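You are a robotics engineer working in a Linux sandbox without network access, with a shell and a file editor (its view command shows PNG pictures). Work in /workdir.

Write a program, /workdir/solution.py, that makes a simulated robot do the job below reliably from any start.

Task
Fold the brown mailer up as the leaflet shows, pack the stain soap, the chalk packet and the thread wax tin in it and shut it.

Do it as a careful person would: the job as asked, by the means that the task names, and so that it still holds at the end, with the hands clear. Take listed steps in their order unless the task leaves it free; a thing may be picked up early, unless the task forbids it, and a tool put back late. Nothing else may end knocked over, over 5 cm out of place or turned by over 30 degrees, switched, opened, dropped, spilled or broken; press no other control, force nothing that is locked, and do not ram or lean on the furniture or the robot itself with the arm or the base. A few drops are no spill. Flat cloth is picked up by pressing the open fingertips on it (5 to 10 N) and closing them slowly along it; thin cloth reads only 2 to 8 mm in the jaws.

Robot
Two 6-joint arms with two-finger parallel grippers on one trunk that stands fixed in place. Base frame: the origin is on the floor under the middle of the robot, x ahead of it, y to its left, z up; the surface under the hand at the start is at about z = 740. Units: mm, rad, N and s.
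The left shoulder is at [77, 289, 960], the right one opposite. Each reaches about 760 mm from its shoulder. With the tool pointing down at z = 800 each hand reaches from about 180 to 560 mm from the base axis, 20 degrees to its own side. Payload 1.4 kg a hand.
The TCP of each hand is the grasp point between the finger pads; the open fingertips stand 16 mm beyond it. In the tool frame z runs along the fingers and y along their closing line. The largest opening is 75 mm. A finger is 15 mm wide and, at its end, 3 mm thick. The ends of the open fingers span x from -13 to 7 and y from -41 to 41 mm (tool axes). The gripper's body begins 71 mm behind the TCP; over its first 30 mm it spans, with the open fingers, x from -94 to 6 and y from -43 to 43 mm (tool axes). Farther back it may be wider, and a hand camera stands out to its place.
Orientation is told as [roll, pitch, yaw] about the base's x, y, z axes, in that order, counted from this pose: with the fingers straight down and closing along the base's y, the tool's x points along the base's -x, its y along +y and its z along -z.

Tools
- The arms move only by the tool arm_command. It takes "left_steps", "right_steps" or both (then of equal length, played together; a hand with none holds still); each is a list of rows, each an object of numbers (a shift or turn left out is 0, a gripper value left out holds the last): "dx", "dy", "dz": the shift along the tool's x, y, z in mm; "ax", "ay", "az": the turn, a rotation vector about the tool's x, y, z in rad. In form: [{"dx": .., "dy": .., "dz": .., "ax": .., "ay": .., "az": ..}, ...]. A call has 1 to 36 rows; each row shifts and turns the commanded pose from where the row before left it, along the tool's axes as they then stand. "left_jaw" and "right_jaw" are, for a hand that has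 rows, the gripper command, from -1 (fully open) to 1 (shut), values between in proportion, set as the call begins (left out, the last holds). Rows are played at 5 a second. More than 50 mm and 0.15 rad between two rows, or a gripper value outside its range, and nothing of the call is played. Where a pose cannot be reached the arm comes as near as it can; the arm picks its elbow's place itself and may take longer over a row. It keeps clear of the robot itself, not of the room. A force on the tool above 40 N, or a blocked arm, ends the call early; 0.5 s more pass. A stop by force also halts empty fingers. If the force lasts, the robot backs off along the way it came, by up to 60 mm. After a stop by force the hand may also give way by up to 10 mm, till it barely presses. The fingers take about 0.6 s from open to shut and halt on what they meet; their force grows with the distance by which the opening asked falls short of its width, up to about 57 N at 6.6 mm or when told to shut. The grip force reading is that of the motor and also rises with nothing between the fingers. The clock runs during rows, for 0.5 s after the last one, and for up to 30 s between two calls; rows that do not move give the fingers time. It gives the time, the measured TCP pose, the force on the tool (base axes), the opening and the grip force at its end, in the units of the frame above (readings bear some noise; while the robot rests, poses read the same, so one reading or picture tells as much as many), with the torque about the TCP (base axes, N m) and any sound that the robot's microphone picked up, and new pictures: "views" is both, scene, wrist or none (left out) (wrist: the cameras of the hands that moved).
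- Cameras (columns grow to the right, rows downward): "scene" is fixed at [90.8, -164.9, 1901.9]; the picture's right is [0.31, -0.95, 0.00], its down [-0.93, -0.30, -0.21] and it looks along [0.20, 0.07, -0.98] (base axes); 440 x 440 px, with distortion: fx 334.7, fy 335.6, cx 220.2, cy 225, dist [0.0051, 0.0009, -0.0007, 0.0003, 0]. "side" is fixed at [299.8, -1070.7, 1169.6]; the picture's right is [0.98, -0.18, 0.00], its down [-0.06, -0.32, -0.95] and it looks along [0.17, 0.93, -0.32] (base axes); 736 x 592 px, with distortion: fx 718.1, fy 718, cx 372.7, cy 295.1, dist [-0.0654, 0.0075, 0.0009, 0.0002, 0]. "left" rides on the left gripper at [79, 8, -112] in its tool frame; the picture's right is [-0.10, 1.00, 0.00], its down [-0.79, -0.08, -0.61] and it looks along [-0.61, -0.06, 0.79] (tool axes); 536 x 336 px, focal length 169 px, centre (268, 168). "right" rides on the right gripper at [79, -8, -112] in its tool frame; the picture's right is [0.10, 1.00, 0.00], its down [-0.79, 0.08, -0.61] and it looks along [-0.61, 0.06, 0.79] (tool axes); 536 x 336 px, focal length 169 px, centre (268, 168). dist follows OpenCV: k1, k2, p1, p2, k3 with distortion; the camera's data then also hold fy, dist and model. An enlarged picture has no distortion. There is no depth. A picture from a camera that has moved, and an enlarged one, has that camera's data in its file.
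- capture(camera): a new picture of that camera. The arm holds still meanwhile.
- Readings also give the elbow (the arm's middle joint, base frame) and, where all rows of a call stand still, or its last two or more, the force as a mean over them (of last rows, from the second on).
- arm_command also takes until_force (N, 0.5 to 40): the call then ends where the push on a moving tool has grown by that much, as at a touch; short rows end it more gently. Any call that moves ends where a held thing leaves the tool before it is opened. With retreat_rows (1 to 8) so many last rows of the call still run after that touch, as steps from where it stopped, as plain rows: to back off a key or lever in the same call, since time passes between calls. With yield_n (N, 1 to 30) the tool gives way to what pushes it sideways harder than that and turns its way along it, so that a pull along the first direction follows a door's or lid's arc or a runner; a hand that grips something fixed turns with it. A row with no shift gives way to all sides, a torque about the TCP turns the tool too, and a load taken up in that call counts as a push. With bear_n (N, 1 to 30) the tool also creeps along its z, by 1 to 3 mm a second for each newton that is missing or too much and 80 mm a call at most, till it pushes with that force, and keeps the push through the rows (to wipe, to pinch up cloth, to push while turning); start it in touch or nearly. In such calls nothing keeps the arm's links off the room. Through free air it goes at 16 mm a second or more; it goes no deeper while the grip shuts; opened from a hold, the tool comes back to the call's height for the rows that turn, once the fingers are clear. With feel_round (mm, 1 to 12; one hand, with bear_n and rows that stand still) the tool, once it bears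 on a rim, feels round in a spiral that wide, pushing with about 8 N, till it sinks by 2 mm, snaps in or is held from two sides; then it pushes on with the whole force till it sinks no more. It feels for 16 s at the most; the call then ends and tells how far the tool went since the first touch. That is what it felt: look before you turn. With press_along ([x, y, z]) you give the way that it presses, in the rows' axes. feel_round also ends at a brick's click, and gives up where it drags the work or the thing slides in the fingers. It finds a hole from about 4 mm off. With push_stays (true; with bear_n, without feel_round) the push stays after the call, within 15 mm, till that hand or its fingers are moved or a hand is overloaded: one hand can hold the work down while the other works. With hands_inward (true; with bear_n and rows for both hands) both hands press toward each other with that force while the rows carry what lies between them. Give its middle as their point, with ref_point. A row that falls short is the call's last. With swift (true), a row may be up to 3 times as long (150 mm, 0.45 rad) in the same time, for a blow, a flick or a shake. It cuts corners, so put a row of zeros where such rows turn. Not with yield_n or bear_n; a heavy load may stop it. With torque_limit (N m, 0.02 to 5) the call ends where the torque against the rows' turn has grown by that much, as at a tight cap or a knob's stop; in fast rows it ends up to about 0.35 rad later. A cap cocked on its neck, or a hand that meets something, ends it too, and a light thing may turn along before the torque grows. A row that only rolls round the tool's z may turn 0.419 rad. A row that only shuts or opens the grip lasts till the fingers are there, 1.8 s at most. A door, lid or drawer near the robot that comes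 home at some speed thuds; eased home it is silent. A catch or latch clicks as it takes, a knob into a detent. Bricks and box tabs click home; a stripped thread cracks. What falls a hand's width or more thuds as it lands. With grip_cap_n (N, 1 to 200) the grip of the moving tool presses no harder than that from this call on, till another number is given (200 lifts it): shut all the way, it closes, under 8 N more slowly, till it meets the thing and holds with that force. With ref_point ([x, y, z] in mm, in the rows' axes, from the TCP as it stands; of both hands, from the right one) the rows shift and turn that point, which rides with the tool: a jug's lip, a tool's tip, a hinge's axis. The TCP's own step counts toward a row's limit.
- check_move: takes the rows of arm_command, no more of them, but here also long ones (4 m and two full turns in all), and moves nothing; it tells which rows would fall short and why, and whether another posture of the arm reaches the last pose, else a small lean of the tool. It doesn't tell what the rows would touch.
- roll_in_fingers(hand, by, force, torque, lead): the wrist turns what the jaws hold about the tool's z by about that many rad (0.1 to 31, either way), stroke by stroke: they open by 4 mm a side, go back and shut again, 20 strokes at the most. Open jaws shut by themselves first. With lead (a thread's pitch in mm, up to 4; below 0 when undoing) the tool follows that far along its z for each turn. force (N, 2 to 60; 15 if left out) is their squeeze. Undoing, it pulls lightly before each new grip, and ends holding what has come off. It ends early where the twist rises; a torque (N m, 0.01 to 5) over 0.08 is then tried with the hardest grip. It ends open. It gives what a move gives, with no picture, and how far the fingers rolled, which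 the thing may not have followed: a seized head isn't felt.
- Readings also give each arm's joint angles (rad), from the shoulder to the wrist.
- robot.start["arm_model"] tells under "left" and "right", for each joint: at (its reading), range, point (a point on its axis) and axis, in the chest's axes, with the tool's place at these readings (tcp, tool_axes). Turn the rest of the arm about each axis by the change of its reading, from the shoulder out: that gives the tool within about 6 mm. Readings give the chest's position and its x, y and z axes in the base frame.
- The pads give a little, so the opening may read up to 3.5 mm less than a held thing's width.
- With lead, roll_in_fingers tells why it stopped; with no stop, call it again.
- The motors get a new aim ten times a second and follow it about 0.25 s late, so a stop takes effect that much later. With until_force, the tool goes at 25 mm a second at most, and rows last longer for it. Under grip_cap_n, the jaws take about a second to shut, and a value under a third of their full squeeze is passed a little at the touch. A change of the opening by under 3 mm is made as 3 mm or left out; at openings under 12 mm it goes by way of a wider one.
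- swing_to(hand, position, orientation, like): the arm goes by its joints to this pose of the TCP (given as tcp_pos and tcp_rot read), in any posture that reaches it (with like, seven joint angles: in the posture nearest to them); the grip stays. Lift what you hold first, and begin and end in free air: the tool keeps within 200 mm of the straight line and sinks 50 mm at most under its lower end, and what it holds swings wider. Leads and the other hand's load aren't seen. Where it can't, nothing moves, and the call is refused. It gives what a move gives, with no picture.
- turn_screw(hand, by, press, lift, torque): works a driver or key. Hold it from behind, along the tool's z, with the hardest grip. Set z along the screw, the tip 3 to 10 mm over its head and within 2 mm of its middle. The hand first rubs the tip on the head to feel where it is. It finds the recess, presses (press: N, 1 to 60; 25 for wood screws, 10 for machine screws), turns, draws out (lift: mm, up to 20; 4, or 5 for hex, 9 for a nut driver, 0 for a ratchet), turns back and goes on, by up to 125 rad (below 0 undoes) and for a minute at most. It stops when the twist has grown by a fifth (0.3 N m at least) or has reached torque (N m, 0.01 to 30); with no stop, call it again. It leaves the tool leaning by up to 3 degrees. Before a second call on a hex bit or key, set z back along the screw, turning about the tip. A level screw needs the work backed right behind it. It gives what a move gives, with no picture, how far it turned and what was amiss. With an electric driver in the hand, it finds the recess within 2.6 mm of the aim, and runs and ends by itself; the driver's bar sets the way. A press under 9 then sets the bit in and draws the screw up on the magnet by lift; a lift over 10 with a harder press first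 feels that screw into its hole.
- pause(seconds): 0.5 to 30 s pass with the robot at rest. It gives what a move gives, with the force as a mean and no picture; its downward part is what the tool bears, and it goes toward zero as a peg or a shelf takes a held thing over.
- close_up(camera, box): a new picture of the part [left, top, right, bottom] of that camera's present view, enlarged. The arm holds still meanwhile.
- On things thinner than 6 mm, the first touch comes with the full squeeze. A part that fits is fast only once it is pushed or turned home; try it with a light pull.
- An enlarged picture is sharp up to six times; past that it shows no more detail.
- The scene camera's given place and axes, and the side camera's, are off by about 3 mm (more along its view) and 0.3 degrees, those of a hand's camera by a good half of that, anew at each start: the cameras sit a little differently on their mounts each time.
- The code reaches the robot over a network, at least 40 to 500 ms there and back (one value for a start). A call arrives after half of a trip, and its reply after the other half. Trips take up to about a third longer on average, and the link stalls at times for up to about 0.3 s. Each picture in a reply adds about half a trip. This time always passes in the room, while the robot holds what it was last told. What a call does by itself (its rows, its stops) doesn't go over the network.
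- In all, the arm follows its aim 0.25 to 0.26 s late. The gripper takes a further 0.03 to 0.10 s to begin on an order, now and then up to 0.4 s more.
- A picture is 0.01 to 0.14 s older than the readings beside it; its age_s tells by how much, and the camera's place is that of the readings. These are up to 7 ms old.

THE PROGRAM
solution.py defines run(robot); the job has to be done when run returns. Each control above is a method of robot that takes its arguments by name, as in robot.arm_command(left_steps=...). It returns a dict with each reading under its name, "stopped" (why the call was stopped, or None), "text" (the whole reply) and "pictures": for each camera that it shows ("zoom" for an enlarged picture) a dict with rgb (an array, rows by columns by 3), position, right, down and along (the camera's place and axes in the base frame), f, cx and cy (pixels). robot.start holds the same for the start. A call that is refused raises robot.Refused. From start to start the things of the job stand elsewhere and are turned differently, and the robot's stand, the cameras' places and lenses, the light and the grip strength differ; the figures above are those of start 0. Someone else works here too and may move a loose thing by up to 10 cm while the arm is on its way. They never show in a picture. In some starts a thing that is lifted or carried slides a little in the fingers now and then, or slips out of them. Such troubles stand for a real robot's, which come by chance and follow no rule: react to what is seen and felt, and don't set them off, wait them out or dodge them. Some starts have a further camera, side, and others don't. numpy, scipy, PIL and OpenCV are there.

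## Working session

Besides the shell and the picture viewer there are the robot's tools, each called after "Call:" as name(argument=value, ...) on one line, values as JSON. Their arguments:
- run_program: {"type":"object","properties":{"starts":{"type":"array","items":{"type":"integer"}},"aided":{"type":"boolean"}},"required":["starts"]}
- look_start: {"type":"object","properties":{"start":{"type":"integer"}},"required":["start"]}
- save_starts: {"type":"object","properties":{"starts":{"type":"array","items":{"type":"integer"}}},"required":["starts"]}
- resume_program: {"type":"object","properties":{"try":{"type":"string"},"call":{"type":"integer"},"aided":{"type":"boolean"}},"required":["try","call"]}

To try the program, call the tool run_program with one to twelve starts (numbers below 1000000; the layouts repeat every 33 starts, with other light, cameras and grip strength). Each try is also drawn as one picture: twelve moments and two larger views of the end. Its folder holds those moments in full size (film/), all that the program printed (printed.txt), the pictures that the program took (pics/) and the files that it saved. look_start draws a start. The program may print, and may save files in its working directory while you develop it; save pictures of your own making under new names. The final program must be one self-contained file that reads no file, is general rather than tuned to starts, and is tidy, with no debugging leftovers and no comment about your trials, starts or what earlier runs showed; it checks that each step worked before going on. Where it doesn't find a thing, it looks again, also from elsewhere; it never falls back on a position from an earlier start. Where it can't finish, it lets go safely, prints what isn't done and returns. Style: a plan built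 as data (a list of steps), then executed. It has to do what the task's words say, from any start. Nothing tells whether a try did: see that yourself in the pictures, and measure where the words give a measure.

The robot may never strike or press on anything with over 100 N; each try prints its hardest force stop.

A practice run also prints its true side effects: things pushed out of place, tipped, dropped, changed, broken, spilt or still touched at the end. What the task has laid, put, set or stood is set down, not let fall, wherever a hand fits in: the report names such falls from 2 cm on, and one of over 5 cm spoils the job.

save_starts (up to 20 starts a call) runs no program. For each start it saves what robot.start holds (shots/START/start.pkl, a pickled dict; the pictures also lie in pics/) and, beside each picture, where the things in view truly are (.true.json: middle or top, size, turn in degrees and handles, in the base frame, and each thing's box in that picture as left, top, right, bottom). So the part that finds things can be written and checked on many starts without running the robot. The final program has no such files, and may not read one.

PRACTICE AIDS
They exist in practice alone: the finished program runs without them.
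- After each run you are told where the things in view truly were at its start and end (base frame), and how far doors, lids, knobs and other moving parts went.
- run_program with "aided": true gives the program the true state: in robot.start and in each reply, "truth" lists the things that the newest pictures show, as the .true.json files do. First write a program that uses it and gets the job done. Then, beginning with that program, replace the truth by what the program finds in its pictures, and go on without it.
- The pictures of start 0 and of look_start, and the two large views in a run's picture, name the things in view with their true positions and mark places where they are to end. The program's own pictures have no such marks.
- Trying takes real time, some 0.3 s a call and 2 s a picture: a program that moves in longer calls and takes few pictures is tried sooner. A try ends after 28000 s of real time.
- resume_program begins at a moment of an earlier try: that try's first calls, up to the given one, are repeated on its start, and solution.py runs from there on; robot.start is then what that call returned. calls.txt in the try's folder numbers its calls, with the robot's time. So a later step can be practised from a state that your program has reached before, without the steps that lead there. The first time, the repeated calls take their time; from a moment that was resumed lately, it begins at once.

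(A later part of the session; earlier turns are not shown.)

Call:
run_program(starts=[347,380,92,125,65,86,87,88,89,90,91,93], aided=false)

```text
start 347: the program ran to its end; ended at 1635 s after 741 calls; force stops 0; side effects: none; picture: runs/149_start347/film.png
truly, at the start (base frame, mm): brown mailer middle [551.0, 210.0, 741.0], turned 65.0 degrees; stain soap middle [641.0, 537.0, 749.0], turned -88.0 degrees; brown mailer inside top [547.0, 211.0, 743.0], turned 65.0 degrees; chalk packet middle [556.0, 517.0, 748.0], turned 42.0 degrees; thread wax tin middle [687.0, -256.0, 748.0], turned 53.0 degrees; brown mailer left inner wall middle [462.0, 16.0, 741.0], turned to 0.0 degrees (shut 90.0, open 0.0); brown mailer left back ear middle [412.0, 133.0, 741.0], turned to 0.0 degrees (shut 90.0, open 0.0); brown mailer left lid wing middle [328.0, 182.0, 741.0], turned to 0.0 degrees (shut 90.0, open 0.0); brown mailer left wall top middle [478.0, 50.0, 741.0], turned to 0.0 degrees (shut 90.0, open 0.0); brown mailer tuck flap middle [295.0, 327.0, 741.0], turned to -0.0 degrees (shut 90.0, open 0.0); brown mailer left outer wall middle [493.0, 84.0, 741.0], turned to 0.0 degrees (shut 90.0, open 0.0); brown mailer right lid wing middle [427.0, 397.0, 741.0], turned to 0.0 degrees (shut 90.0, open 0.0); brown mailer lid middle [378.0, 289.0, 741.0], turned to -0.0 degrees (shut 90.0, open 0.0); brown mailer left front ear middle [584.0, 54.0, 741.0], turned to -0.0 degrees (shut 90.0, open 0.0); brown mailer back wall middle [464.0, 250.0, 741.0], turned to -0.0 degrees (shut 90.0, open 0.0); brown mailer right back ear middle [518.0, 365.0, 741.0], turned to 0.0 degrees (shut 90.0, open 0.0)
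truly, at the end (base frame, mm): brown mailer middle [409.0, 7.0, 741.0], turned -90.0 degrees; stain soap middle [403.0, 66.0, 752.0], turned 180.0 degrees; brown mailer inside top [413.0, 7.0, 743.0], turned -90.0 degrees; chalk packet middle [389.0, 7.0, 751.0], turned 0.0 degrees; thread wax tin middle [436.0, -48.0, 751.0], turned 49.0 degrees; brown mailer left wall top middle [408.0, 107.0, 811.0], turned to 90.3 degrees (shut 90.0, open 0.0); brown mailer right wall top middle [409.0, -93.0, 811.0], turned to 88.7 degrees (shut 90.0, open 0.0); brown mailer left front ear middle [374.0, 107.0, 775.0], turned to 89.7 degrees (shut 90.0, open 0.0); brown mailer right front ear middle [375.0, -93.0, 775.0], turned to 89.5 degrees (shut 90.0, open 0.0); brown mailer left outer wall middle [408.0, 111.0, 776.0], turned to 89.6 degrees (shut 90.0, open 0.0); brown mailer left lid wing middle [409.0, 98.0, 782.0], turned to 92.3 degrees (shut 90.0, open 0.0); brown mailer right outer wall middle [409.0, -96.0, 776.0], turned to 89.6 degrees (shut 90.0, open 0.0); brown mailer left inner wall middle [408.0, 104.0, 776.0], turned to 89.1 degrees (shut 90.0, open 0.0); brown mailer right lid wing middle [410.0, -84.0, 782.0], turned to 91.5 degrees (shut 90.0, open 0.0); brown mailer right inner wall middle [409.0, -89.0, 777.0], turned to 90.7 degrees (shut 90.0, open 0.0); brown mailer left back ear middle [441.0, 107.0, 774.0], turned to 90.0 degrees (shut 90.0, open 0.0)
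truly, parts that move: brown mailer left inner wall turns from 90 (shut) to 0 (open) degrees: 0 at the start, -0.1 to 110.1 on the way, 89.1 at the end; brown mailer left back ear turns from 90 (shut) to 0 (open) degrees: 0 at the start, -21.7 to 162.5 on the way, 90 at the end; brown mailer left lid wing turns from 90 (shut) to 0 (open) degrees: 0 at the start, 0 to 170.7 on the way, 92.3 at the end; brown mailer left wall top turns from 90 (shut) to 0 (open) degrees: 0 at the start, 0 to 99 on the way, 90.3 at the end; brown mailer tuck flap turns from 90 (shut) to 0 (open) degrees: -0 at the start, -0 to 119.9 on the way, 88.4 at the end; brown mailer left outer wall turns from 90 (shut) to 0 (open) degrees: 0 at the start, -0.1 to 90.4 on the way, 89.6 at the end; brown mailer right lid wing turns from 90 (shut) to 0 (open) degrees: 0 at the start, 0 to 168.5 on the way, 91.5 at the end; brown mailer lid turns from 90 (shut) to 0 (open) degrees: -0 at the start, -10.5 to 91.3 on the way, 91.3 at the end
Trouble at 'fold the right ears in': the right front ear stands at 68 degrees.
The mailer is folded, packed and shut.

start 380: the program ran to its end; ended at 1403 s after 720 calls; force stops 1, the hardest at 40 N; side effects: none; picture: runs/149_start380/film.png
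truly, at the start (base frame, mm): brown mailer middle [551.0, 210.0, 741.0], turned 65.0 degrees; stain soap middle [641.0, 537.0, 749.0], turned -88.0 degrees; brown mailer inside top [547.0, 211.0, 743.0], turned 65.0 degrees; chalk packet middle [556.0, 517.0, 748.0], turned 42.0 degrees; thread wax tin middle [687.0, -256.0, 748.0], turned 53.0 degrees; brown mailer tuck flap middle [295.0, 327.0, 741.0], turned to -0.0 degrees (shut 90.0, open 0.0); brown mailer left lid wing middle [328.0, 182.0, 741.0], turned to 0.0 degrees (shut 90.0, open 0.0); brown mailer lid middle [378.0, 289.0, 741.0], turned to -0.0 degrees (shut 90.0, open 0.0); brown mailer left back ear middle [412.0, 133.0, 741.0], turned to 0.0 degrees (shut 90.0, open 0.0); brown mailer left inner wall middle [462.0, 16.0, 741.0], turned to 0.0 degrees (shut 90.0, open 0.0); brown mailer left wall top middle [478.0, 50.0, 741.0], turned to 0.0 degrees (shut 90.0, open 0.0); brown mailer back wall middle [464.0, 250.0, 741.0], turned to -0.0 degrees (shut 90.0, open 0.0); brown mailer right lid wing middle [427.0, 397.0, 741.0], turned to 0.0 degrees (shut 90.0, open 0.0); brown mailer left outer wall middle [493.0, 84.0, 741.0], turned to 0.0 degrees (shut 90.0, open 0.0); brown mailer right back ear middle [518.0, 365.0, 741.0], turned to 0.0 degrees (shut 90.0, open 0.0); brown mailer left front ear middle [584.0, 54.0, 741.0], turned to -0.0 degrees (shut 90.0, open 0.0)
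truly, at the end (base frame, mm): brown mailer middle [391.0, 2.0, 741.0], turned -86.0 degrees; stain soap middle [384.0, 61.0, 752.0], turned -178.0 degrees; brown mailer inside top [395.0, 2.0, 743.0], turned -86.0 degrees; chalk packet middle [375.0, 3.0, 751.0], turned 7.0 degrees; thread wax tin middle [425.0, -53.0, 751.0], turned 51.0 degrees; brown mailer left wall top middle [384.0, 102.0, 810.0], turned to 91.6 degrees (shut 90.0, open 0.0); brown mailer right wall top middle [397.0, -98.0, 810.0], turned to 92.5 degrees (shut 90.0, open 0.0); brown mailer left front ear middle [350.0, 99.0, 775.0], turned to 89.5 degrees (shut 90.0, open 0.0); brown mailer right front ear middle [363.0, -100.0, 775.0], turned to 89.5 degrees (shut 90.0, open 0.0); brown mailer left outer wall middle [384.0, 105.0, 776.0], turned to 89.6 degrees (shut 90.0, open 0.0); brown mailer left lid wing middle [386.0, 93.0, 782.0], turned to 91.0 degrees (shut 90.0, open 0.0); brown mailer left inner wall middle [384.0, 98.0, 776.0], turned to 87.8 degrees (shut 90.0, open 0.0); brown mailer right outer wall middle [398.0, -102.0, 776.0], turned to 89.6 degrees (shut 90.0, open 0.0); brown mailer right lid wing middle [398.0, -90.0, 782.0], turned to 89.6 degrees (shut 90.0, open 0.0); brown mailer right inner wall middle [397.0, -94.0, 776.0], turned to 86.9 degrees (shut 90.0, open 0.0); brown mailer left back ear middle [417.0, 104.0, 774.0], turned to 89.6 degrees (shut 90.0, open 0.0)
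truly, parts that move: brown mailer tuck flap turns from 90 (shut) to 0 (open) degrees: -0 at the start, -1 to 121 on the way, 88.1 at the end; brown mailer left lid wing turns from 90 (shut) to 0 (open) degrees: 0 at the start, 0 to 169.7 on the way, 91 at the end; brown mailer lid turns from 90 (shut) to 0 (open) degrees: -0 at the start, -10.1 to 91.5 on the way, 91.5 at the end; brown mailer left back ear turns from 90 (shut) to 0 (open) degrees: 0 at the start, -24.3 to 156.4 on the way, 89.6 at the end; brown mailer left inner wall turns from 90 (shut) to 0 (open) degrees: 0 at the start, -0.2 to 109.7 on the way, 87.8 at the end; brown mailer left wall top turns from 90 (shut) to 0 (open) degrees: 0 at the start, 0 to 98.6 on the way, 91.6 at the end; brown mailer back wall turns from 90 (shut) to 0 (open) degrees: -0 at the start, -0.1 to 146.4 on the way, 90.7 at the end; brown mailer right lid wing turns from 90 (shut) to 0 (open) degrees: 0 at the start, 0 to 168.5 on the way, 89.6 at the end
Trouble at 'clear the table round the blank': the chalk packet is not between the fingers.
Trouble at 'slide the blank within reach': an arm was stopped in row 13 (right hand): the force on the tool passed its limit at 40 N (the readings are from after the stop).
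The mailer is folded, packed and shut.

start 92: the program ran to its end; ended at 1284 s after 761 calls; force stops 1, the hardest at 40 N; side effects: none; picture: runs/149_start92/film.png
truly, at the start (base frame, mm): brown mailer middle [434.0, -42.0, 741.0], turned -76.0 degrees; stain soap middle [577.0, 238.0, 749.0], turned 111.0 degrees; brown mailer inside top [438.0, -41.0, 743.0], turned -76.0 degrees; chalk packet middle [472.0, 366.0, 748.0], turned 100.0 degrees; thread wax tin middle [561.0, -466.0, 748.0], turned -8.0 degrees; brown mailer left inner wall middle [382.0, 165.0, 741.0], turned to 0.0 degrees (shut 90.0, open 0.0); brown mailer left wall top middle [391.0, 129.0, 741.0], turned to 0.0 degrees (shut 90.0, open 0.0); brown mailer left outer wall middle [401.0, 92.0, 741.0], turned to 0.0 degrees (shut 90.0, open 0.0); brown mailer left front ear middle [311.0, 59.0, 741.0], turned to -0.0 degrees (shut 90.0, open 0.0); brown mailer right front ear middle [374.0, -189.0, 741.0], turned to -0.0 degrees (shut 90.0, open 0.0); brown mailer front wall middle [341.0, -65.0, 741.0], turned to 0.0 degrees (shut 90.0, open 0.0); brown mailer left back ear middle [495.0, 105.0, 741.0], turned to 0.0 degrees (shut 90.0, open 0.0); brown mailer right outer wall middle [468.0, -176.0, 741.0], turned to 0.0 degrees (shut 90.0, open 0.0); brown mailer right wall top middle [477.0, -212.0, 741.0], turned to 0.0 degrees (shut 90.0, open 0.0); brown mailer right inner wall middle [486.0, -248.0, 741.0], turned to 0.0 degrees (shut 90.0, open 0.0); brown mailer left lid wing middle [591.0, 119.0, 741.0], turned to 0.0 degrees (shut 90.0, open 0.0)
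truly, at the end (base frame, mm): brown mailer middle [414.0, 2.0, 741.0], turned -90.0 degrees; stain soap middle [416.0, 64.0, 752.0], turned 175.0 degrees; brown mailer inside top [418.0, 2.0, 743.0], turned -90.0 degrees; chalk packet middle [396.0, 4.0, 751.0], turned 90.0 degrees; thread wax tin middle [444.0, -50.0, 751.0], turned 10.0 degrees; brown mailer left wall top middle [414.0, 102.0, 811.0], turned to 87.9 degrees (shut 90.0, open 0.0); brown mailer right wall top middle [413.0, -98.0, 811.0], turned to 88.3 degrees (shut 90.0, open 0.0); brown mailer left front ear middle [380.0, 103.0, 775.0], turned to 89.5 degrees (shut 90.0, open 0.0); brown mailer right front ear middle [379.0, -98.0, 775.0], turned to 89.5 degrees (shut 90.0, open 0.0); brown mailer left outer wall middle [414.0, 106.0, 776.0], turned to 89.6 degrees (shut 90.0, open 0.0); brown mailer left lid wing middle [415.0, 94.0, 782.0], turned to 89.9 degrees (shut 90.0, open 0.0); brown mailer right outer wall middle [413.0, -101.0, 776.0], turned to 89.6 degrees (shut 90.0, open 0.0); brown mailer left inner wall middle [414.0, 99.0, 777.0], turned to 91.5 degrees (shut 90.0, open 0.0); brown mailer right lid wing middle [414.0, -90.0, 782.0], turned to 89.5 degrees (shut 90.0, open 0.0); brown mailer right inner wall middle [413.0, -94.0, 777.0], turned to 91.1 degrees (shut 90.0, open 0.0); brown mailer left back ear middle [448.0, 102.0, 774.0], turned to 89.6 degrees (shut 90.0, open 0.0)
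truly, parts that move: brown mailer left inner wall turns from 90 (shut) to 0 (open) degrees: 0 at the start, -0.1 to 121 on the way, 91.5 at the end; brown mailer left wall top turns from 90 (shut) to 0 (open) degrees: 0 at the start, -0.1 to 98.4 on the way, 87.9 at the end; brown mailer left outer wall turns from 90 (shut) to 0 (open) degrees: 0 at the start, -0.1 to 90.4 on the way, 89.6 at the end; brown mailer left front ear turns from 90 (shut) to 0 (open) degrees: -0 at the start, -14.8 to 147.7 on the way, 89.5 at the end; brown mailer right front ear turns from 90 (shut) to 0 (open) degrees: -0 at the start, -14.8 to 151.5 on the way, 89.5 at the end; brown mailer front wall turns from 90 (shut) to 0 (open) degrees: 0 at the start, -2 to 142.1 on the way, 89.5 at the end; brown mailer left back ear turns from 90 (shut) to 0 (open) degrees: 0 at the start, -20.6 to 158.8 on the way, 89.6 at the end; brown mailer right outer wall turns from 90 (shut) to 0 (open) degrees: 0 at the start, -0.1 to 90.4 on the way, 89.6 at the end
Trouble at 'roll the left side wall in': an arm was stopped in row 8 (left hand): the force on the tool passed its limit at 40 N (the readings are from after the stop).
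Trouble at 'roll the left side wall in': the left side flap has jammed between the fingers.
The mailer is folded, packed and shut.

start 125: the program ran to its end; ended at 1405 s after 694 calls; force stops 0; side effects: none; picture: runs/149_start125/film.png
truly, at the start (base frame, mm): brown mailer middle [434.0, -42.0, 741.0], turned -76.0 degrees; stain soap middle [577.0, 238.0, 749.0], turned 111.0 degrees; brown mailer inside top [438.0, -41.0, 743.0], turned -76.0 degrees; chalk packet middle [472.0, 366.0, 748.0], turned 100.0 degrees; thread wax tin middle [561.0, -466.0, 748.0], turned -8.0 degrees; brown mailer left inner wall middle [382.0, 165.0, 741.0], turned to 0.0 degrees (shut 90.0, open 0.0); brown mailer left wall top middle [391.0, 129.0, 741.0], turned to 0.0 degrees (shut 90.0, open 0.0); brown mailer left front ear middle [311.0, 59.0, 741.0], turned to -0.0 degrees (shut 90.0, open 0.0); brown mailer left outer wall middle [401.0, 92.0, 741.0], turned to 0.0 degrees (shut 90.0, open 0.0); brown mailer right front ear middle [374.0, -189.0, 741.0], turned to -0.0 degrees (shut 90.0, open 0.0); brown mailer front wall middle [341.0, -65.0, 741.0], turned to 0.0 degrees (shut 90.0, open 0.0); brown mailer left back ear middle [495.0, 105.0, 741.0], turned to 0.0 degrees (shut 90.0, open 0.0); brown mailer right outer wall middle [468.0, -176.0, 741.0], turned to 0.0 degrees (shut 90.0, open 0.0); brown mailer right wall top middle [477.0, -212.0, 741.0], turned to 0.0 degrees (shut 90.0, open 0.0); brown mailer right inner wall middle [486.0, -248.0, 741.0], turned to 0.0 degrees (shut 90.0, open 0.0); brown mailer back wall middle [528.0, -18.0, 741.0], turned to -0.0 degrees (shut 90.0, open 0.0)
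truly, at the end (base frame, mm): brown mailer middle [395.0, 10.0, 741.0], turned -88.0 degrees; stain soap middle [393.0, 69.0, 752.0], turned 178.0 degrees; brown mailer inside top [399.0, 10.0, 743.0], turned -88.0 degrees; chalk packet middle [376.0, 8.0, 751.0], turned 92.0 degrees; thread wax tin middle [426.0, -44.0, 751.0], turned 12.0 degrees; brown mailer left wall top middle [391.0, 110.0, 811.0], turned to 90.0 degrees (shut 90.0, open 0.0); brown mailer right wall top middle [399.0, -90.0, 811.0], turned to 82.5 degrees (shut 90.0, open 0.0); brown mailer left front ear middle [357.0, 109.0, 775.0], turned to 89.6 degrees (shut 90.0, open 0.0); brown mailer left outer wall middle [391.0, 114.0, 776.0], turned to 89.6 degrees (shut 90.0, open 0.0); brown mailer left lid wing middle [393.0, 102.0, 782.0], turned to 90.9 degrees (shut 90.0, open 0.0); brown mailer right front ear middle [365.0, -91.0, 775.0], turned to 89.6 degrees (shut 90.0, open 0.0); brown mailer left inner wall middle [391.0, 107.0, 777.0], turned to 89.4 degrees (shut 90.0, open 0.0); brown mailer right outer wall middle [399.0, -93.0, 776.0], turned to 89.6 degrees (shut 90.0, open 0.0); brown mailer right lid wing middle [400.0, -81.0, 782.0], turned to 90.4 degrees (shut 90.0, open 0.0); brown mailer right inner wall middle [399.0, -86.0, 777.0], turned to 96.8 degrees (shut 90.0, open 0.0); brown mailer left back ear middle [424.0, 112.0, 774.0], turned to 89.8 degrees (shut 90.0, open 0.0)
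truly, parts that move: brown mailer left inner wall turns from 90 (shut) to 0 (open) degrees: 0 at the start, -0.4 to 109.4 on the way, 89.4 at the end; brown mailer left wall top turns from 90 (shut) to 0 (open) degrees: 0 at the start, 0 to 98.1 on the way, 90 at the end; brown mailer left front ear turns from 90 (shut) to 0 (open) degrees: -0 at the start, -15.2 to 153.2 on the way, 89.6 at the end; brown mailer left outer wall turns from 90 (shut) to 0 (open) degrees: 0 at the start, -3.8 to 90.4 on the way, 89.6 at the end; brown mailer right front ear turns from 90 (shut) to 0 (open) degrees: -0 at the start, -15.2 to 162.6 on the way, 89.6 at the end; brown mailer front wall turns from 90 (shut) to 0 (open) degrees: 0 at the start, 0 to 142.3 on the way, 89.5 at the end; brown mailer left back ear turns from 90 (shut) to 0 (open) degrees: 0 at the start, -25.1 to 159.7 on the way, 89.8 at the end; brown mailer right outer wall turns from 90 (shut) to 0 (open) degrees: 0 at the start, -0.1 to 90.6 on the way, 89.6 at the end
Trouble at 'clear the table round the blank': the stain soap is not between the fingers.
The mailer is folded, packed and shut.

start 65: the program ran to its end; ended at 1475 s after 730 calls; force stops 1, the hardest at 40 N; side effects: none; picture: runs/149_start65/film.png
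truly, at the start (base frame, mm): brown mailer middle [405.0, -53.0, 741.0], turned -170.0 degrees; stain soap middle [358.0, 343.0, 749.0], turned -96.0 degrees; brown mailer inside top [406.0, -57.0, 743.0], turned -170.0 degrees; chalk packet middle [477.0, 166.0, 748.0], turned -170.0 degrees; thread wax tin middle [448.0, -468.0, 748.0], turned -102.0 degrees; brown mailer back wall middle [422.0, -147.0, 741.0], turned to -0.0 degrees (shut 90.0, open 0.0); brown mailer lid middle [439.0, -240.0, 741.0], turned to -0.0 degrees (shut 90.0, open 0.0); brown mailer right back ear middle [297.0, -168.0, 741.0], turned to 0.0 degrees (shut 90.0, open 0.0); brown mailer right lid wing middle [323.0, -261.0, 741.0], turned to 0.0 degrees (shut 90.0, open 0.0); brown mailer front wall middle [389.0, 42.0, 741.0], turned to 0.0 degrees (shut 90.0, open 0.0); brown mailer right front ear middle [263.0, 18.0, 741.0], turned to -0.0 degrees (shut 90.0, open 0.0); brown mailer right outer wall middle [270.0, -77.0, 741.0], turned to -0.0 degrees (shut 90.0, open 0.0); brown mailer tuck flap middle [455.0, -330.0, 741.0], turned to -0.0 degrees (shut 90.0, open 0.0); brown mailer left lid wing middle [555.0, -220.0, 741.0], turned to 0.0 degrees (shut 90.0, open 0.0); brown mailer right wall top middle [232.0, -84.0, 741.0], turned to -0.0 degrees (shut 90.0, open 0.0); brown mailer left back ear middle [548.0, -123.0, 741.0], turned to 0.0 degrees (shut 90.0, open 0.0)
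truly, at the end (base frame, mm): brown mailer middle [391.0, 4.0, 741.0], turned -90.0 degrees; stain soap middle [394.0, 59.0, 752.0], turned 179.0 degrees; brown mailer inside top [395.0, 4.0, 743.0], turned -90.0 degrees; chalk packet middle [376.0, 1.0, 751.0], turned -180.0 degrees; thread wax tin middle [420.0, -52.0, 751.0], turned -79.0 degrees; brown mailer right wall top middle [390.0, -96.0, 810.0], turned to 92.7 degrees (shut 90.0, open 0.0); brown mailer left wall top middle [391.0, 104.0, 811.0], turned to 90.1 degrees (shut 90.0, open 0.0); brown mailer right front ear middle [356.0, -96.0, 775.0], turned to 89.5 degrees (shut 90.0, open 0.0); brown mailer left front ear middle [357.0, 104.0, 775.0], turned to 89.5 degrees (shut 90.0, open 0.0); brown mailer right outer wall middle [390.0, -100.0, 776.0], turned to 89.6 degrees (shut 90.0, open 0.0); brown mailer right lid wing middle [392.0, -88.0, 782.0], turned to 90.6 degrees (shut 90.0, open 0.0); brown mailer left outer wall middle [391.0, 107.0, 776.0], turned to 89.6 degrees (shut 90.0, open 0.0); brown mailer right inner wall middle [390.0, -92.0, 776.0], turned to 86.7 degrees (shut 90.0, open 0.0); brown mailer left lid wing middle [392.0, 96.0, 782.0], turned to 90.9 degrees (shut 90.0, open 0.0); brown mailer left inner wall middle [391.0, 100.0, 777.0], turned to 89.3 degrees (shut 90.0, open 0.0); brown mailer right back ear middle [424.0, -96.0, 774.0], turned to 89.6 degrees (shut 90.0, open 0.0)
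truly, parts that move: brown mailer back wall turns from 90 (shut) to 0 (open) degrees: -0 at the start, -0.1 to 146 on the way, 90.8 at the end; brown mailer lid turns from 90 (shut) to 0 (open) degrees: -0 at the start, -11 to 91.4 on the way, 91.4 at the end; brown mailer right back ear turns from 90 (shut) to 0 (open) degrees: 0 at the start, -23.1 to 153.4 on the way, 89.6 at the end; brown mailer right lid wing turns from 90 (shut) to 0 (open) degrees: 0 at the start, 0 to 168.4 on the way, 90.6 at the end; brown mailer front wall turns from 90 (shut) to 0 (open) degrees: 0 at the start, -0.1 to 142.6 on the way, 89.5 at the end; brown mailer right front ear turns from 90 (shut) to 0 (open) degrees: -0 at the start, -16.9 to 154.4 on the way, 89.5 at the end; brown mailer right outer wall turns from 90 (shut) to 0 (open) degrees: -0 at the start, -0.1 to 90.4 on the way, 89.6 at the end; brown mailer tuck flap turns from 90 (shut) to 0 (open) degrees: -0 at the start, -0 to 120.2 on the way, 88.2 at the end
Trouble at 'slide the blank within reach': an arm was stopped in row 17 (left hand): the force on the tool passed its limit at 40 N (the readings are from after the stop).
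Trouble at 'fold the right ears in': the right front ear stands at 72 degrees.
The mailer is folded, packed and shut.

start 86: the program ran to its end; ended at 1429 s after 721 calls; force stops 1, the hardest at 40 N; side effects: none; picture: runs/149_start86/film.png
truly, at the start (base frame, mm): brown mailer middle [475.0, -32.0, 741.0], turned -8.0 degrees; stain soap middle [205.0, 182.0, 749.0], turned -85.0 degrees; brown mailer inside top [476.0, -28.0, 743.0], turned -8.0 degrees; chalk packet middle [383.0, 372.0, 748.0], turned -98.0 degrees; thread wax tin middle [473.0, -291.0, 748.0], turned 171.0 degrees; brown mailer left back ear middle [361.0, 79.0, 741.0], turned to 0.0 degrees (shut 90.0, open 0.0); brown mailer left lid wing middle [383.0, 173.0, 741.0], turned to 0.0 degrees (shut 90.0, open 0.0); brown mailer left wall top middle [301.0, -9.0, 741.0], turned to 0.0 degrees (shut 90.0, open 0.0); brown mailer left inner wall middle [264.0, -4.0, 741.0], turned to 0.0 degrees (shut 90.0, open 0.0); brown mailer left outer wall middle [338.0, -14.0, 741.0], turned to 0.0 degrees (shut 90.0, open 0.0); brown mailer left front ear middle [336.0, -109.0, 741.0], turned to -0.0 degrees (shut 90.0, open 0.0); brown mailer back wall middle [488.0, 63.0, 741.0], turned to -0.0 degrees (shut 90.0, open 0.0); brown mailer lid middle [500.0, 157.0, 741.0], turned to -0.0 degrees (shut 90.0, open 0.0); brown mailer tuck flap middle [512.0, 247.0, 741.0], turned to -0.0 degrees (shut 90.0, open 0.0); brown mailer front wall middle [462.0, -127.0, 741.0], turned to 0.0 degrees (shut 90.0, open 0.0); brown mailer right lid wing middle [617.0, 142.0, 741.0], turned to 0.0 degrees (shut 90.0, open 0.0)
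truly, at the end (base frame, mm): brown mailer middle [379.0, -6.0, 741.0], turned -86.0 degrees; stain soap middle [375.0, 55.0, 752.0], turned -1.0 degrees; brown mailer inside top [383.0, -5.0, 743.0], turned -86.0 degrees; chalk packet middle [364.0, -7.0, 751.0], turned -87.0 degrees; thread wax tin middle [413.0, -58.0, 751.0], turned 172.0 degrees; brown mailer right wall top middle [386.0, -106.0, 811.0], turned to 89.3 degrees (shut 90.0, open 0.0); brown mailer left wall top middle [373.0, 94.0, 811.0], turned to 90.3 degrees (shut 90.0, open 0.0); brown mailer right front ear middle [352.0, -108.0, 775.0], turned to 89.5 degrees (shut 90.0, open 0.0); brown mailer left front ear middle [339.0, 92.0, 775.0], turned to 89.5 degrees (shut 90.0, open 0.0); brown mailer left outer wall middle [373.0, 98.0, 776.0], turned to 89.6 degrees (shut 90.0, open 0.0); brown mailer right outer wall middle [386.0, -109.0, 776.0], turned to 89.6 degrees (shut 90.0, open 0.0); brown mailer right lid wing middle [386.0, -97.0, 782.0], turned to 90.0 degrees (shut 90.0, open 0.0); brown mailer left lid wing middle [375.0, 86.0, 782.0], turned to 91.1 degrees (shut 90.0, open 0.0); brown mailer right inner wall middle [385.0, -102.0, 777.0], turned to 90.1 degrees (shut 90.0, open 0.0); brown mailer left inner wall middle [373.0, 91.0, 776.0], turned to 89.1 degrees (shut 90.0, open 0.0); brown mailer left back ear middle [406.0, 96.0, 774.0], turned to 89.6 degrees (shut 90.0, open 0.0)
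truly, parts that move: brown mailer left back ear turns from 90 (shut) to 0 (open) degrees: 0 at the start, -25.2 to 155.7 on the way, 89.6 at the end; brown mailer left lid wing turns from 90 (shut) to 0 (open) degrees: 0 at the start, -0.1 to 169 on the way, 91.1 at the end; brown mailer left wall top turns from 90 (shut) to 0 (open) degrees: 0 at the start, 0 to 99.7 on the way, 90.3 at the end; brown mailer left inner wall turns from 90 (shut) to 0 (open) degrees: 0 at the start, -0.1 to 108.1 on the way, 89.1 at the end; brown mailer left outer wall turns from 90 (shut) to 0 (open) degrees: 0 at the start, -0.1 to 90.4 on the way, 89.6 at the end; brown mailer left front ear turns from 90 (shut) to 0 (open) degrees: -0 at the start, -13.1 to 152 on the way, 89.5 at the end; brown mailer back wall turns from 90 (shut) to 0 (open) degrees: -0 at the start, -0.1 to 146.7 on the way, 90.9 at the end; brown mailer lid turns from 90 (shut) to 0 (open) degrees: -0 at the start, -11.5 to 91.3 on the way, 91.3 at the end
Trouble at 'crease the back wall': an arm was stopped in row 3 (left hand): the force on the tool passed its limit at 40 N (the readings are from after the stop).
The mailer is folded, packed and shut.

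start 87: the program ran to its end; ended at 1287 s after 716 calls; force stops 0; side effects: none; picture: runs/149_start87/film.png
truly, at the start (base frame, mm): brown mailer middle [455.0, -66.0, 741.0], turned 115.0 degrees; stain soap middle [506.0, 367.0, 749.0], turned -124.0 degrees; brown mailer inside top [452.0, -68.0, 743.0], turned 115.0 degrees; chalk packet middle [277.0, 228.0, 748.0], turned 60.0 degrees; thread wax tin middle [267.0, -374.0, 748.0], turned -40.0 degrees; brown mailer right inner wall middle [367.0, 128.0, 741.0], turned to 0.0 degrees (shut 90.0, open 0.0); brown mailer right wall top middle [382.0, 94.0, 741.0], turned to 0.0 degrees (shut 90.0, open 0.0); brown mailer lid middle [282.0, -145.0, 741.0], turned to -0.0 degrees (shut 90.0, open 0.0); brown mailer back wall middle [368.0, -106.0, 741.0], turned to -0.0 degrees (shut 90.0, open 0.0); brown mailer right outer wall middle [398.0, 60.0, 741.0], turned to 0.0 degrees (shut 90.0, open 0.0); brown mailer right back ear middle [316.0, 11.0, 741.0], turned to 0.0 degrees (shut 90.0, open 0.0); brown mailer tuck flap middle [200.0, -183.0, 741.0], turned to -0.0 degrees (shut 90.0, open 0.0); brown mailer right lid wing middle [233.0, -38.0, 741.0], turned to 0.0 degrees (shut 90.0, open 0.0); brown mailer left lid wing middle [331.0, -253.0, 741.0], turned to 0.0 degrees (shut 90.0, open 0.0); brown mailer left back ear middle [422.0, -221.0, 741.0], turned to 0.0 degrees (shut 90.0, open 0.0); brown mailer right front ear middle [488.0, 89.0, 741.0], turned to -0.0 degrees (shut 90.0, open 0.0)
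truly, at the end (base frame, mm): brown mailer middle [385.0, 1.0, 741.0], turned -87.0 degrees; stain soap middle [385.0, 63.0, 752.0], turned -180.0 degrees; brown mailer inside top [389.0, 2.0, 743.0], turned -87.0 degrees; chalk packet middle [368.0, 1.0, 751.0], turned 93.0 degrees; thread wax tin middle [417.0, -49.0, 751.0], turned -19.0 degrees; brown mailer left wall top middle [380.0, 101.0, 811.0], turned to 89.9 degrees (shut 90.0, open 0.0); brown mailer right wall top middle [391.0, -99.0, 811.0], turned to 89.5 degrees (shut 90.0, open 0.0); brown mailer left front ear middle [346.0, 100.0, 775.0], turned to 89.5 degrees (shut 90.0, open 0.0); brown mailer right front ear middle [356.0, -100.0, 775.0], turned to 89.5 degrees (shut 90.0, open 0.0); brown mailer left outer wall middle [380.0, 105.0, 776.0], turned to 89.6 degrees (shut 90.0, open 0.0); brown mailer left lid wing middle [382.0, 93.0, 782.0], turned to 89.9 degrees (shut 90.0, open 0.0); brown mailer left inner wall middle [380.0, 98.0, 777.0], turned to 89.5 degrees (shut 90.0, open 0.0); brown mailer right outer wall middle [391.0, -102.0, 776.0], turned to 89.6 degrees (shut 90.0, open 0.0); brown mailer right lid wing middle [392.0, -90.0, 782.0], turned to 90.2 degrees (shut 90.0, open 0.0); brown mailer right inner wall middle [390.0, -95.0, 777.0], turned to 89.9 degrees (shut 90.0, open 0.0); brown mailer left back ear middle [414.0, 103.0, 774.0], turned to 89.6 degrees (shut 90.0, open 0.0)
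truly, parts that move: brown mailer right inner wall turns from 90 (shut) to 0 (open) degrees: 0 at the start, -0.1 to 110.3 on the way, 89.9 at the end; brown mailer right wall top turns from 90 (shut) to 0 (open) degrees: 0 at the start, -0.6 to 97.6 on the way, 89.5 at the end; brown mailer lid turns from 90 (shut) to 0 (open) degrees: -0 at the start, -11.1 to 91.5 on the way, 91.5 at the end; brown mailer back wall turns from 90 (shut) to 0 (open) degrees: -0 at the start, -0.1 to 144.6 on the way, 90.7 at the end; brown mailer right outer wall turns from 90 (shut) to 0 (open) degrees: 0 at the start, -0.1 to 90.4 on the way, 89.6 at the end; brown mailer right back ear turns from 90 (shut) to 0 (open) degrees: 0 at the start, -19.5 to 154.7 on the way, 89.6 at the end; brown mailer tuck flap turns from 90 (shut) to 0 (open) degrees: -0 at the start, -0.3 to 118.7 on the way, 88.1 at the end; brown mailer right lid wing turns from 90 (shut) to 0 (open) degrees: 0 at the start, 0 to 168.8 on the way, 90.2 at the end
Trouble at 'clear the table round the blank': the chalk packet is not between the fingers.
The mailer is folded, packed and shut.

start 88: the program ran to its end; ended at 1347 s after 750 calls; force stops 1, the hardest at 40 N; side effects: none; picture: runs/149_start88/film.png
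truly, at the start (base frame, mm): brown mailer middle [450.0, -63.0, 741.0], turned -76.0 degrees; stain soap middle [480.0, 291.0, 749.0], turned 29.0 degrees; brown mailer inside top [454.0, -62.0, 743.0], turned -76.0 degrees; chalk packet middle [311.0, 318.0, 748.0], turned -92.0 degrees; thread wax tin middle [371.0, -402.0, 748.0], turned -84.0 degrees; brown mailer left front ear middle [328.0, 38.0, 741.0], turned to -0.0 degrees (shut 90.0, open 0.0); brown mailer front wall middle [357.0, -86.0, 741.0], turned to 0.0 degrees (shut 90.0, open 0.0); brown mailer left inner wall middle [400.0, 144.0, 741.0], turned to 0.0 degrees (shut 90.0, open 0.0); brown mailer left wall top middle [409.0, 108.0, 741.0], turned to 0.0 degrees (shut 90.0, open 0.0); brown mailer right front ear middle [389.0, -210.0, 741.0], turned to -0.0 degrees (shut 90.0, open 0.0); brown mailer left outer wall middle [418.0, 71.0, 741.0], turned to 0.0 degrees (shut 90.0, open 0.0); brown mailer right outer wall middle [483.0, -197.0, 741.0], turned to 0.0 degrees (shut 90.0, open 0.0); brown mailer left back ear middle [512.0, 83.0, 741.0], turned to 0.0 degrees (shut 90.0, open 0.0); brown mailer right wall top middle [492.0, -234.0, 741.0], turned to 0.0 degrees (shut 90.0, open 0.0); brown mailer right inner wall middle [501.0, -270.0, 741.0], turned to 0.0 degrees (shut 90.0, open 0.0); brown mailer back wall middle [544.0, -40.0, 741.0], turned to -0.0 degrees (shut 90.0, open 0.0)
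truly, at the end (base frame, mm): brown mailer middle [371.0, 6.0, 741.0], turned -92.0 degrees; stain soap middle [372.0, 63.0, 752.0], turned -4.0 degrees; brown mailer inside top [375.0, 6.0, 743.0], turned -92.0 degrees; chalk packet middle [354.0, 7.0, 751.0], turned 179.0 degrees; thread wax tin middle [398.0, -51.0, 751.0], turned -69.0 degrees; brown mailer left wall top middle [373.0, 106.0, 811.0], turned to 89.9 degrees (shut 90.0, open 0.0); brown mailer right wall top middle [368.0, -94.0, 810.0], turned to 92.6 degrees (shut 90.0, open 0.0); brown mailer left front ear middle [339.0, 107.0, 775.0], turned to 89.5 degrees (shut 90.0, open 0.0); brown mailer right front ear middle [334.0, -93.0, 775.0], turned to 89.5 degrees (shut 90.0, open 0.0); brown mailer left outer wall middle [373.0, 109.0, 776.0], turned to 89.6 degrees (shut 90.0, open 0.0); brown mailer left lid wing middle [374.0, 98.0, 782.0], turned to 90.3 degrees (shut 90.0, open 0.0); brown mailer left inner wall middle [373.0, 102.0, 777.0], turned to 89.6 degrees (shut 90.0, open 0.0); brown mailer right outer wall middle [368.0, -98.0, 776.0], turned to 89.6 degrees (shut 90.0, open 0.0); brown mailer right lid wing middle [369.0, -86.0, 782.0], turned to 89.7 degrees (shut 90.0, open 0.0); brown mailer right inner wall middle [368.0, -90.0, 776.0], turned to 86.8 degrees (shut 90.0, open 0.0); brown mailer left back ear middle [407.0, 105.0, 774.0], turned to 89.6 degrees (shut 90.0, open 0.0)
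truly, parts that move: brown mailer left front ear turns from 90 (shut) to 0 (open) degrees: -0 at the start, -11.6 to 154 on the way, 89.5 at the end; brown mailer front wall turns from 90 (shut) to 0 (open) degrees: 0 at the start, -0.4 to 140.6 on the way, 89.5 at the end; brown mailer left inner wall turns from 90 (shut) to 0 (open) degrees: 0 at the start, -0.2 to 111.3 on the way, 89.6 at the end; brown mailer left wall top turns from 90 (shut) to 0 (open) degrees: 0 at the start, 0 to 98.1 on the way, 89.9 at the end; brown mailer right front ear turns from 90 (shut) to 0 (open) degrees: -0 at the start, -11.6 to 151.6 on the way, 89.5 at the end; brown mailer left outer wall turns from 90 (shut) to 0 (open) degrees: 0 at the start, -0.1 to 90.4 on the way, 89.6 at the end; brown mailer right outer wall turns from 90 (shut) to 0 (open) degrees: 0 at the start, -0.1 to 90.5 on the way, 89.6 at the end; brown mailer left back ear turns from 90 (shut) to 0 (open) degrees: 0 at the start, -24.2 to 162.3 on the way, 89.6 at the end
Trouble at 'crease the back wall': an arm was stopped in row 9 (left hand): the force on the tool passed its limit at 40 N (the readings are from after the stop).
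Trouble at 'fold the right ears in': the right front ear stands at 70 degrees.
Trouble at 'fold the left ears in': the left front ear stands at 74 degrees.
The mailer is folded, packed and shut.

start 89: the program ran to its end; ended at 1262 s after 668 calls; force stops 0; side effects: none; picture: runs/149_start89/film.png
truly, at the start (base frame, mm): brown mailer middle [384.0, -153.0, 741.0], turned -76.0 degrees; stain soap middle [401.0, 170.0, 749.0], turned -145.0 degrees; brown mailer inside top [388.0, -152.0, 743.0], turned -76.0 degrees; chalk packet middle [546.0, 219.0, 748.0], turned 99.0 degrees; thread wax tin middle [319.0, -527.0, 748.0], turned 144.0 degrees; brown mailer right front ear middle [324.0, -300.0, 741.0], turned to 0.0 degrees (shut 90.0, open 0.0); brown mailer right outer wall middle [418.0, -287.0, 741.0], turned to 0.0 degrees (shut 90.0, open 0.0); brown mailer front wall middle [291.0, -177.0, 741.0], turned to 0.0 degrees (shut 90.0, open 0.0); brown mailer right wall top middle [428.0, -324.0, 741.0], turned to 0.0 degrees (shut 90.0, open 0.0); brown mailer right inner wall middle [437.0, -360.0, 741.0], turned to 0.0 degrees (shut 90.0, open 0.0); brown mailer right back ear middle [507.0, -253.0, 742.0], turned to 0.0 degrees (shut 90.0, open 0.0); brown mailer left inner wall middle [331.0, 53.0, 741.0], turned to 0.0 degrees (shut 90.0, open 0.0); brown mailer back wall middle [477.0, -129.0, 742.0], turned to 0.0 degrees (shut 90.0, open 0.0); brown mailer left wall top middle [340.0, 17.0, 741.0], turned to 0.0 degrees (shut 90.0, open 0.0); brown mailer left outer wall middle [350.0, -20.0, 741.0], turned to 0.0 degrees (shut 90.0, open 0.0); brown mailer left front ear middle [261.0, -53.0, 741.0], turned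 to -0.0 degrees (shut 90.0, open 0.0)
truly, at the end (base frame, mm): brown mailer middle [384.0, 12.0, 741.0], turned -91.0 degrees; stain soap middle [384.0, 73.0, 752.0], turned 176.0 degrees; brown mailer inside top [388.0, 12.0, 743.0], turned -91.0 degrees; chalk packet middle [365.0, 13.0, 751.0], turned 89.0 degrees; thread wax tin middle [410.0, -43.0, 751.0], turned -145.0 degrees; brown mailer left wall top middle [386.0, 112.0, 810.0], turned to 90.6 degrees (shut 90.0, open 0.0); brown mailer right wall top middle [381.0, -88.0, 811.0], turned to 89.6 degrees (shut 90.0, open 0.0); brown mailer left front ear middle [352.0, 113.0, 775.0], turned to 89.5 degrees (shut 90.0, open 0.0); brown mailer right front ear middle [347.0, -87.0, 775.0], turned to 89.5 degrees (shut 90.0, open 0.0); brown mailer left outer wall middle [386.0, 116.0, 776.0], turned to 89.6 degrees (shut 90.0, open 0.0); brown mailer left lid wing middle [387.0, 104.0, 782.0], turned to 90.4 degrees (shut 90.0, open 0.0); brown mailer left inner wall middle [386.0, 109.0, 776.0], turned to 88.8 degrees (shut 90.0, open 0.0); brown mailer right outer wall middle [381.0, -91.0, 776.0], turned to 89.6 degrees (shut 90.0, open 0.0); brown mailer right lid wing middle [383.0, -80.0, 782.0], turned to 90.4 degrees (shut 90.0, open 0.0); brown mailer right inner wall middle [382.0, -84.0, 777.0], turned to 89.8 degrees (shut 90.0, open 0.0); brown mailer left back ear middle [419.0, 112.0, 774.0], turned to 89.6 degrees (shut 90.0, open 0.0)
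truly, parts that move: brown mailer right front ear turns from 90 (shut) to 0 (open) degrees: 0 at the start, -17.5 to 144.7 on the way, 89.5 at the end; brown mailer right outer wall turns from 90 (shut) to 0 (open) degrees: 0 at the start, -0.1 to 90.6 on the way, 89.6 at the end; brown mailer front wall turns from 90 (shut) to 0 (open) degrees: 0 at the start, -2.2 to 142.8 on the way, 89.3 at the end; brown mailer right wall top turns from 90 (shut) to 0 (open) degrees: 0 at the start, -0.6 to 97.5 on the way, 89.6 at the end; brown mailer right inner wall turns from 90 (shut) to 0 (open) degrees: 0 at the start, 0 to 110.7 on the way, 89.8 at the end; brown mailer right back ear turns from 90 (shut) to 0 (open) degrees: 0 at the start, -23 to 159 on the way, 89.6 at the end; brown mailer left inner wall turns from 90 (shut) to 0 (open) degrees: 0 at the start, -0.2 to 110.6 on the way, 88.8 at the end; brown mailer back wall turns from 90 (shut) to 0 (open) degrees: 0 at the start, -0.1 to 145.9 on the way, 90.8 at the end
The mailer is folded, packed and shut.

start 90: the program ran to its end; ended at 1199 s after 678 calls; force stops 0; side effects: none; picture: runs/149_start90/film.png
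truly, at the start (base frame, mm): brown mailer middle [437.0, 11.0, 741.0], turned -87.0 degrees; stain soap middle [369.0, 384.0, 749.0], turned -90.0 degrees; brown mailer inside top [441.0, 11.0, 743.0], turned -87.0 degrees; chalk packet middle [560.0, 234.0, 748.0], turned 16.0 degrees; thread wax tin middle [403.0, -336.0, 748.0], turned 58.0 degrees; brown mailer right front ear middle [350.0, -122.0, 741.0], turned to -0.0 degrees (shut 90.0, open 0.0); brown mailer front wall middle [342.0, 5.0, 741.0], turned to 0.0 degrees (shut 90.0, open 0.0); brown mailer right outer wall middle [445.0, -127.0, 741.0], turned to 0.0 degrees (shut 90.0, open 0.0); brown mailer right wall top middle [447.0, -165.0, 741.0], turned to 0.0 degrees (shut 90.0, open 0.0); brown mailer left front ear middle [335.0, 133.0, 741.0], turned to -0.0 degrees (shut 90.0, open 0.0); brown mailer right inner wall middle [449.0, -202.0, 741.0], turned to 0.0 degrees (shut 90.0, open 0.0); brown mailer left outer wall middle [429.0, 149.0, 741.0], turned to 0.0 degrees (shut 90.0, open 0.0); brown mailer right back ear middle [539.0, -111.0, 741.0], turned to 0.0 degrees (shut 90.0, open 0.0); brown mailer back wall middle [533.0, 16.0, 741.0], turned to -0.0 degrees (shut 90.0, open 0.0); brown mailer left wall top middle [427.0, 186.0, 741.0], turned to 0.0 degrees (shut 90.0, open 0.0); brown mailer left inner wall middle [425.0, 224.0, 741.0], turned to 0.0 degrees (shut 90.0, open 0.0)
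truly, at the end (base frame, mm): brown mailer middle [379.0, -7.0, 741.0], turned -84.0 degrees; stain soap middle [374.0, 51.0, 752.0], turned -175.0 degrees; brown mailer inside top [383.0, -6.0, 743.0], turned -84.0 degrees; chalk packet middle [362.0, -9.0, 751.0], turned 6.0 degrees; thread wax tin middle [416.0, -57.0, 751.0], turned 68.0 degrees; brown mailer left wall top middle [368.0, 93.0, 811.0], turned to 89.8 degrees (shut 90.0, open 0.0); brown mailer right wall top middle [389.0, -106.0, 811.0], turned to 89.3 degrees (shut 90.0, open 0.0); brown mailer right front ear middle [354.0, -110.0, 775.0], turned to 89.5 degrees (shut 90.0, open 0.0); brown mailer left front ear middle [334.0, 90.0, 775.0], turned to 89.5 degrees (shut 90.0, open 0.0); brown mailer left outer wall middle [368.0, 96.0, 776.0], turned to 89.6 degrees (shut 90.0, open 0.0); brown mailer left lid wing middle [370.0, 85.0, 782.0], turned to 89.7 degrees (shut 90.0, open 0.0); brown mailer right outer wall middle [389.0, -110.0, 776.0], turned to 89.6 degrees (shut 90.0, open 0.0); brown mailer right lid wing middle [389.0, -98.0, 782.0], turned to 89.9 degrees (shut 90.0, open 0.0); brown mailer left inner wall middle [369.0, 89.0, 777.0], turned to 89.6 degrees (shut 90.0, open 0.0); brown mailer right inner wall middle [388.0, -103.0, 777.0], turned to 90.1 degrees (shut 90.0, open 0.0); brown mailer left back ear middle [402.0, 96.0, 774.0], turned to 89.6 degrees (shut 90.0, open 0.0)
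truly, parts that move: brown mailer right front ear turns from 90 (shut) to 0 (open) degrees: -0 at the start, -17.8 to 153.8 on the way, 89.5 at the end; brown mailer front wall turns from 90 (shut) to 0 (open) degrees: 0 at the start, -1.9 to 142.9 on the way, 89.3 at the end; brown mailer right outer wall turns from 90 (shut) to 0 (open) degrees: 0 at the start, -0.1 to 90.4 on the way, 89.6 at the end; brown mailer right wall top turns from 90 (shut) to 0 (open) degrees: 0 at the start, -0.5 to 96.4 on the way, 89.3 at the end; brown mailer left front ear turns from 90 (shut) to 0 (open) degrees: -0 at the start, -17.8 to 152.9 on the way, 89.5 at the end; brown mailer right inner wall turns from 90 (shut) to 0 (open) degrees: 0 at the start, 0 to 110 on the way, 90.1 at the end; brown mailer left outer wall turns from 90 (shut) to 0 (open) degrees: 0 at the start, -0.1 to 90.4 on the way, 89.6 at the end; brown mailer right back ear turns from 90 (shut) to 0 (open) degrees: 0 at the start, -21.4 to 154.1 on the way, 89.6 at the end
The mailer is folded, packed and shut.

start 91: the program ran to its end; ended at 1433 s after 726 calls; force stops 0; side effects: none; picture: runs/149_start91/film.png
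truly, at the start (base frame, mm): brown mailer middle [396.0, -81.0, 741.0], turned 160.0 degrees; stain soap middle [301.0, 224.0, 749.0], turned -137.0 degrees; brown mailer inside top [394.0, -84.0, 743.0], turned 160.0 degrees; chalk packet middle [571.0, 97.0, 748.0], turned -39.0 degrees; thread wax tin middle [586.0, -401.0, 748.0], turned -12.0 degrees; brown mailer lid middle [332.0, -260.0, 741.0], turned to -0.0 degrees (shut 90.0, open 0.0); brown mailer back wall middle [363.0, -171.0, 741.0], turned to -0.0 degrees (shut 90.0, open 0.0); brown mailer left lid wing middle [442.0, -300.0, 741.0], turned to 0.0 degrees (shut 90.0, open 0.0); brown mailer left back ear middle [484.0, -213.0, 741.0], turned to 0.0 degrees (shut 90.0, open 0.0); brown mailer tuck flap middle [301.0, -346.0, 741.0], turned to -0.0 degrees (shut 90.0, open 0.0); brown mailer right lid wing middle [220.0, -221.0, 741.0], turned to 0.0 degrees (shut 90.0, open 0.0); brown mailer right front ear middle [307.0, 51.0, 741.0], turned to -0.0 degrees (shut 90.0, open 0.0); brown mailer right back ear middle [244.0, -127.0, 741.0], turned to 0.0 degrees (shut 90.0, open 0.0); brown mailer right wall top middle [230.0, -22.0, 741.0], turned to 0.0 degrees (shut 90.0, open 0.0); brown mailer right outer wall middle [266.0, -34.0, 741.0], turned to 0.0 degrees (shut 90.0, open 0.0); brown mailer right inner wall middle [195.0, -9.0, 741.0], turned to 0.0 degrees (shut 90.0, open 0.0)
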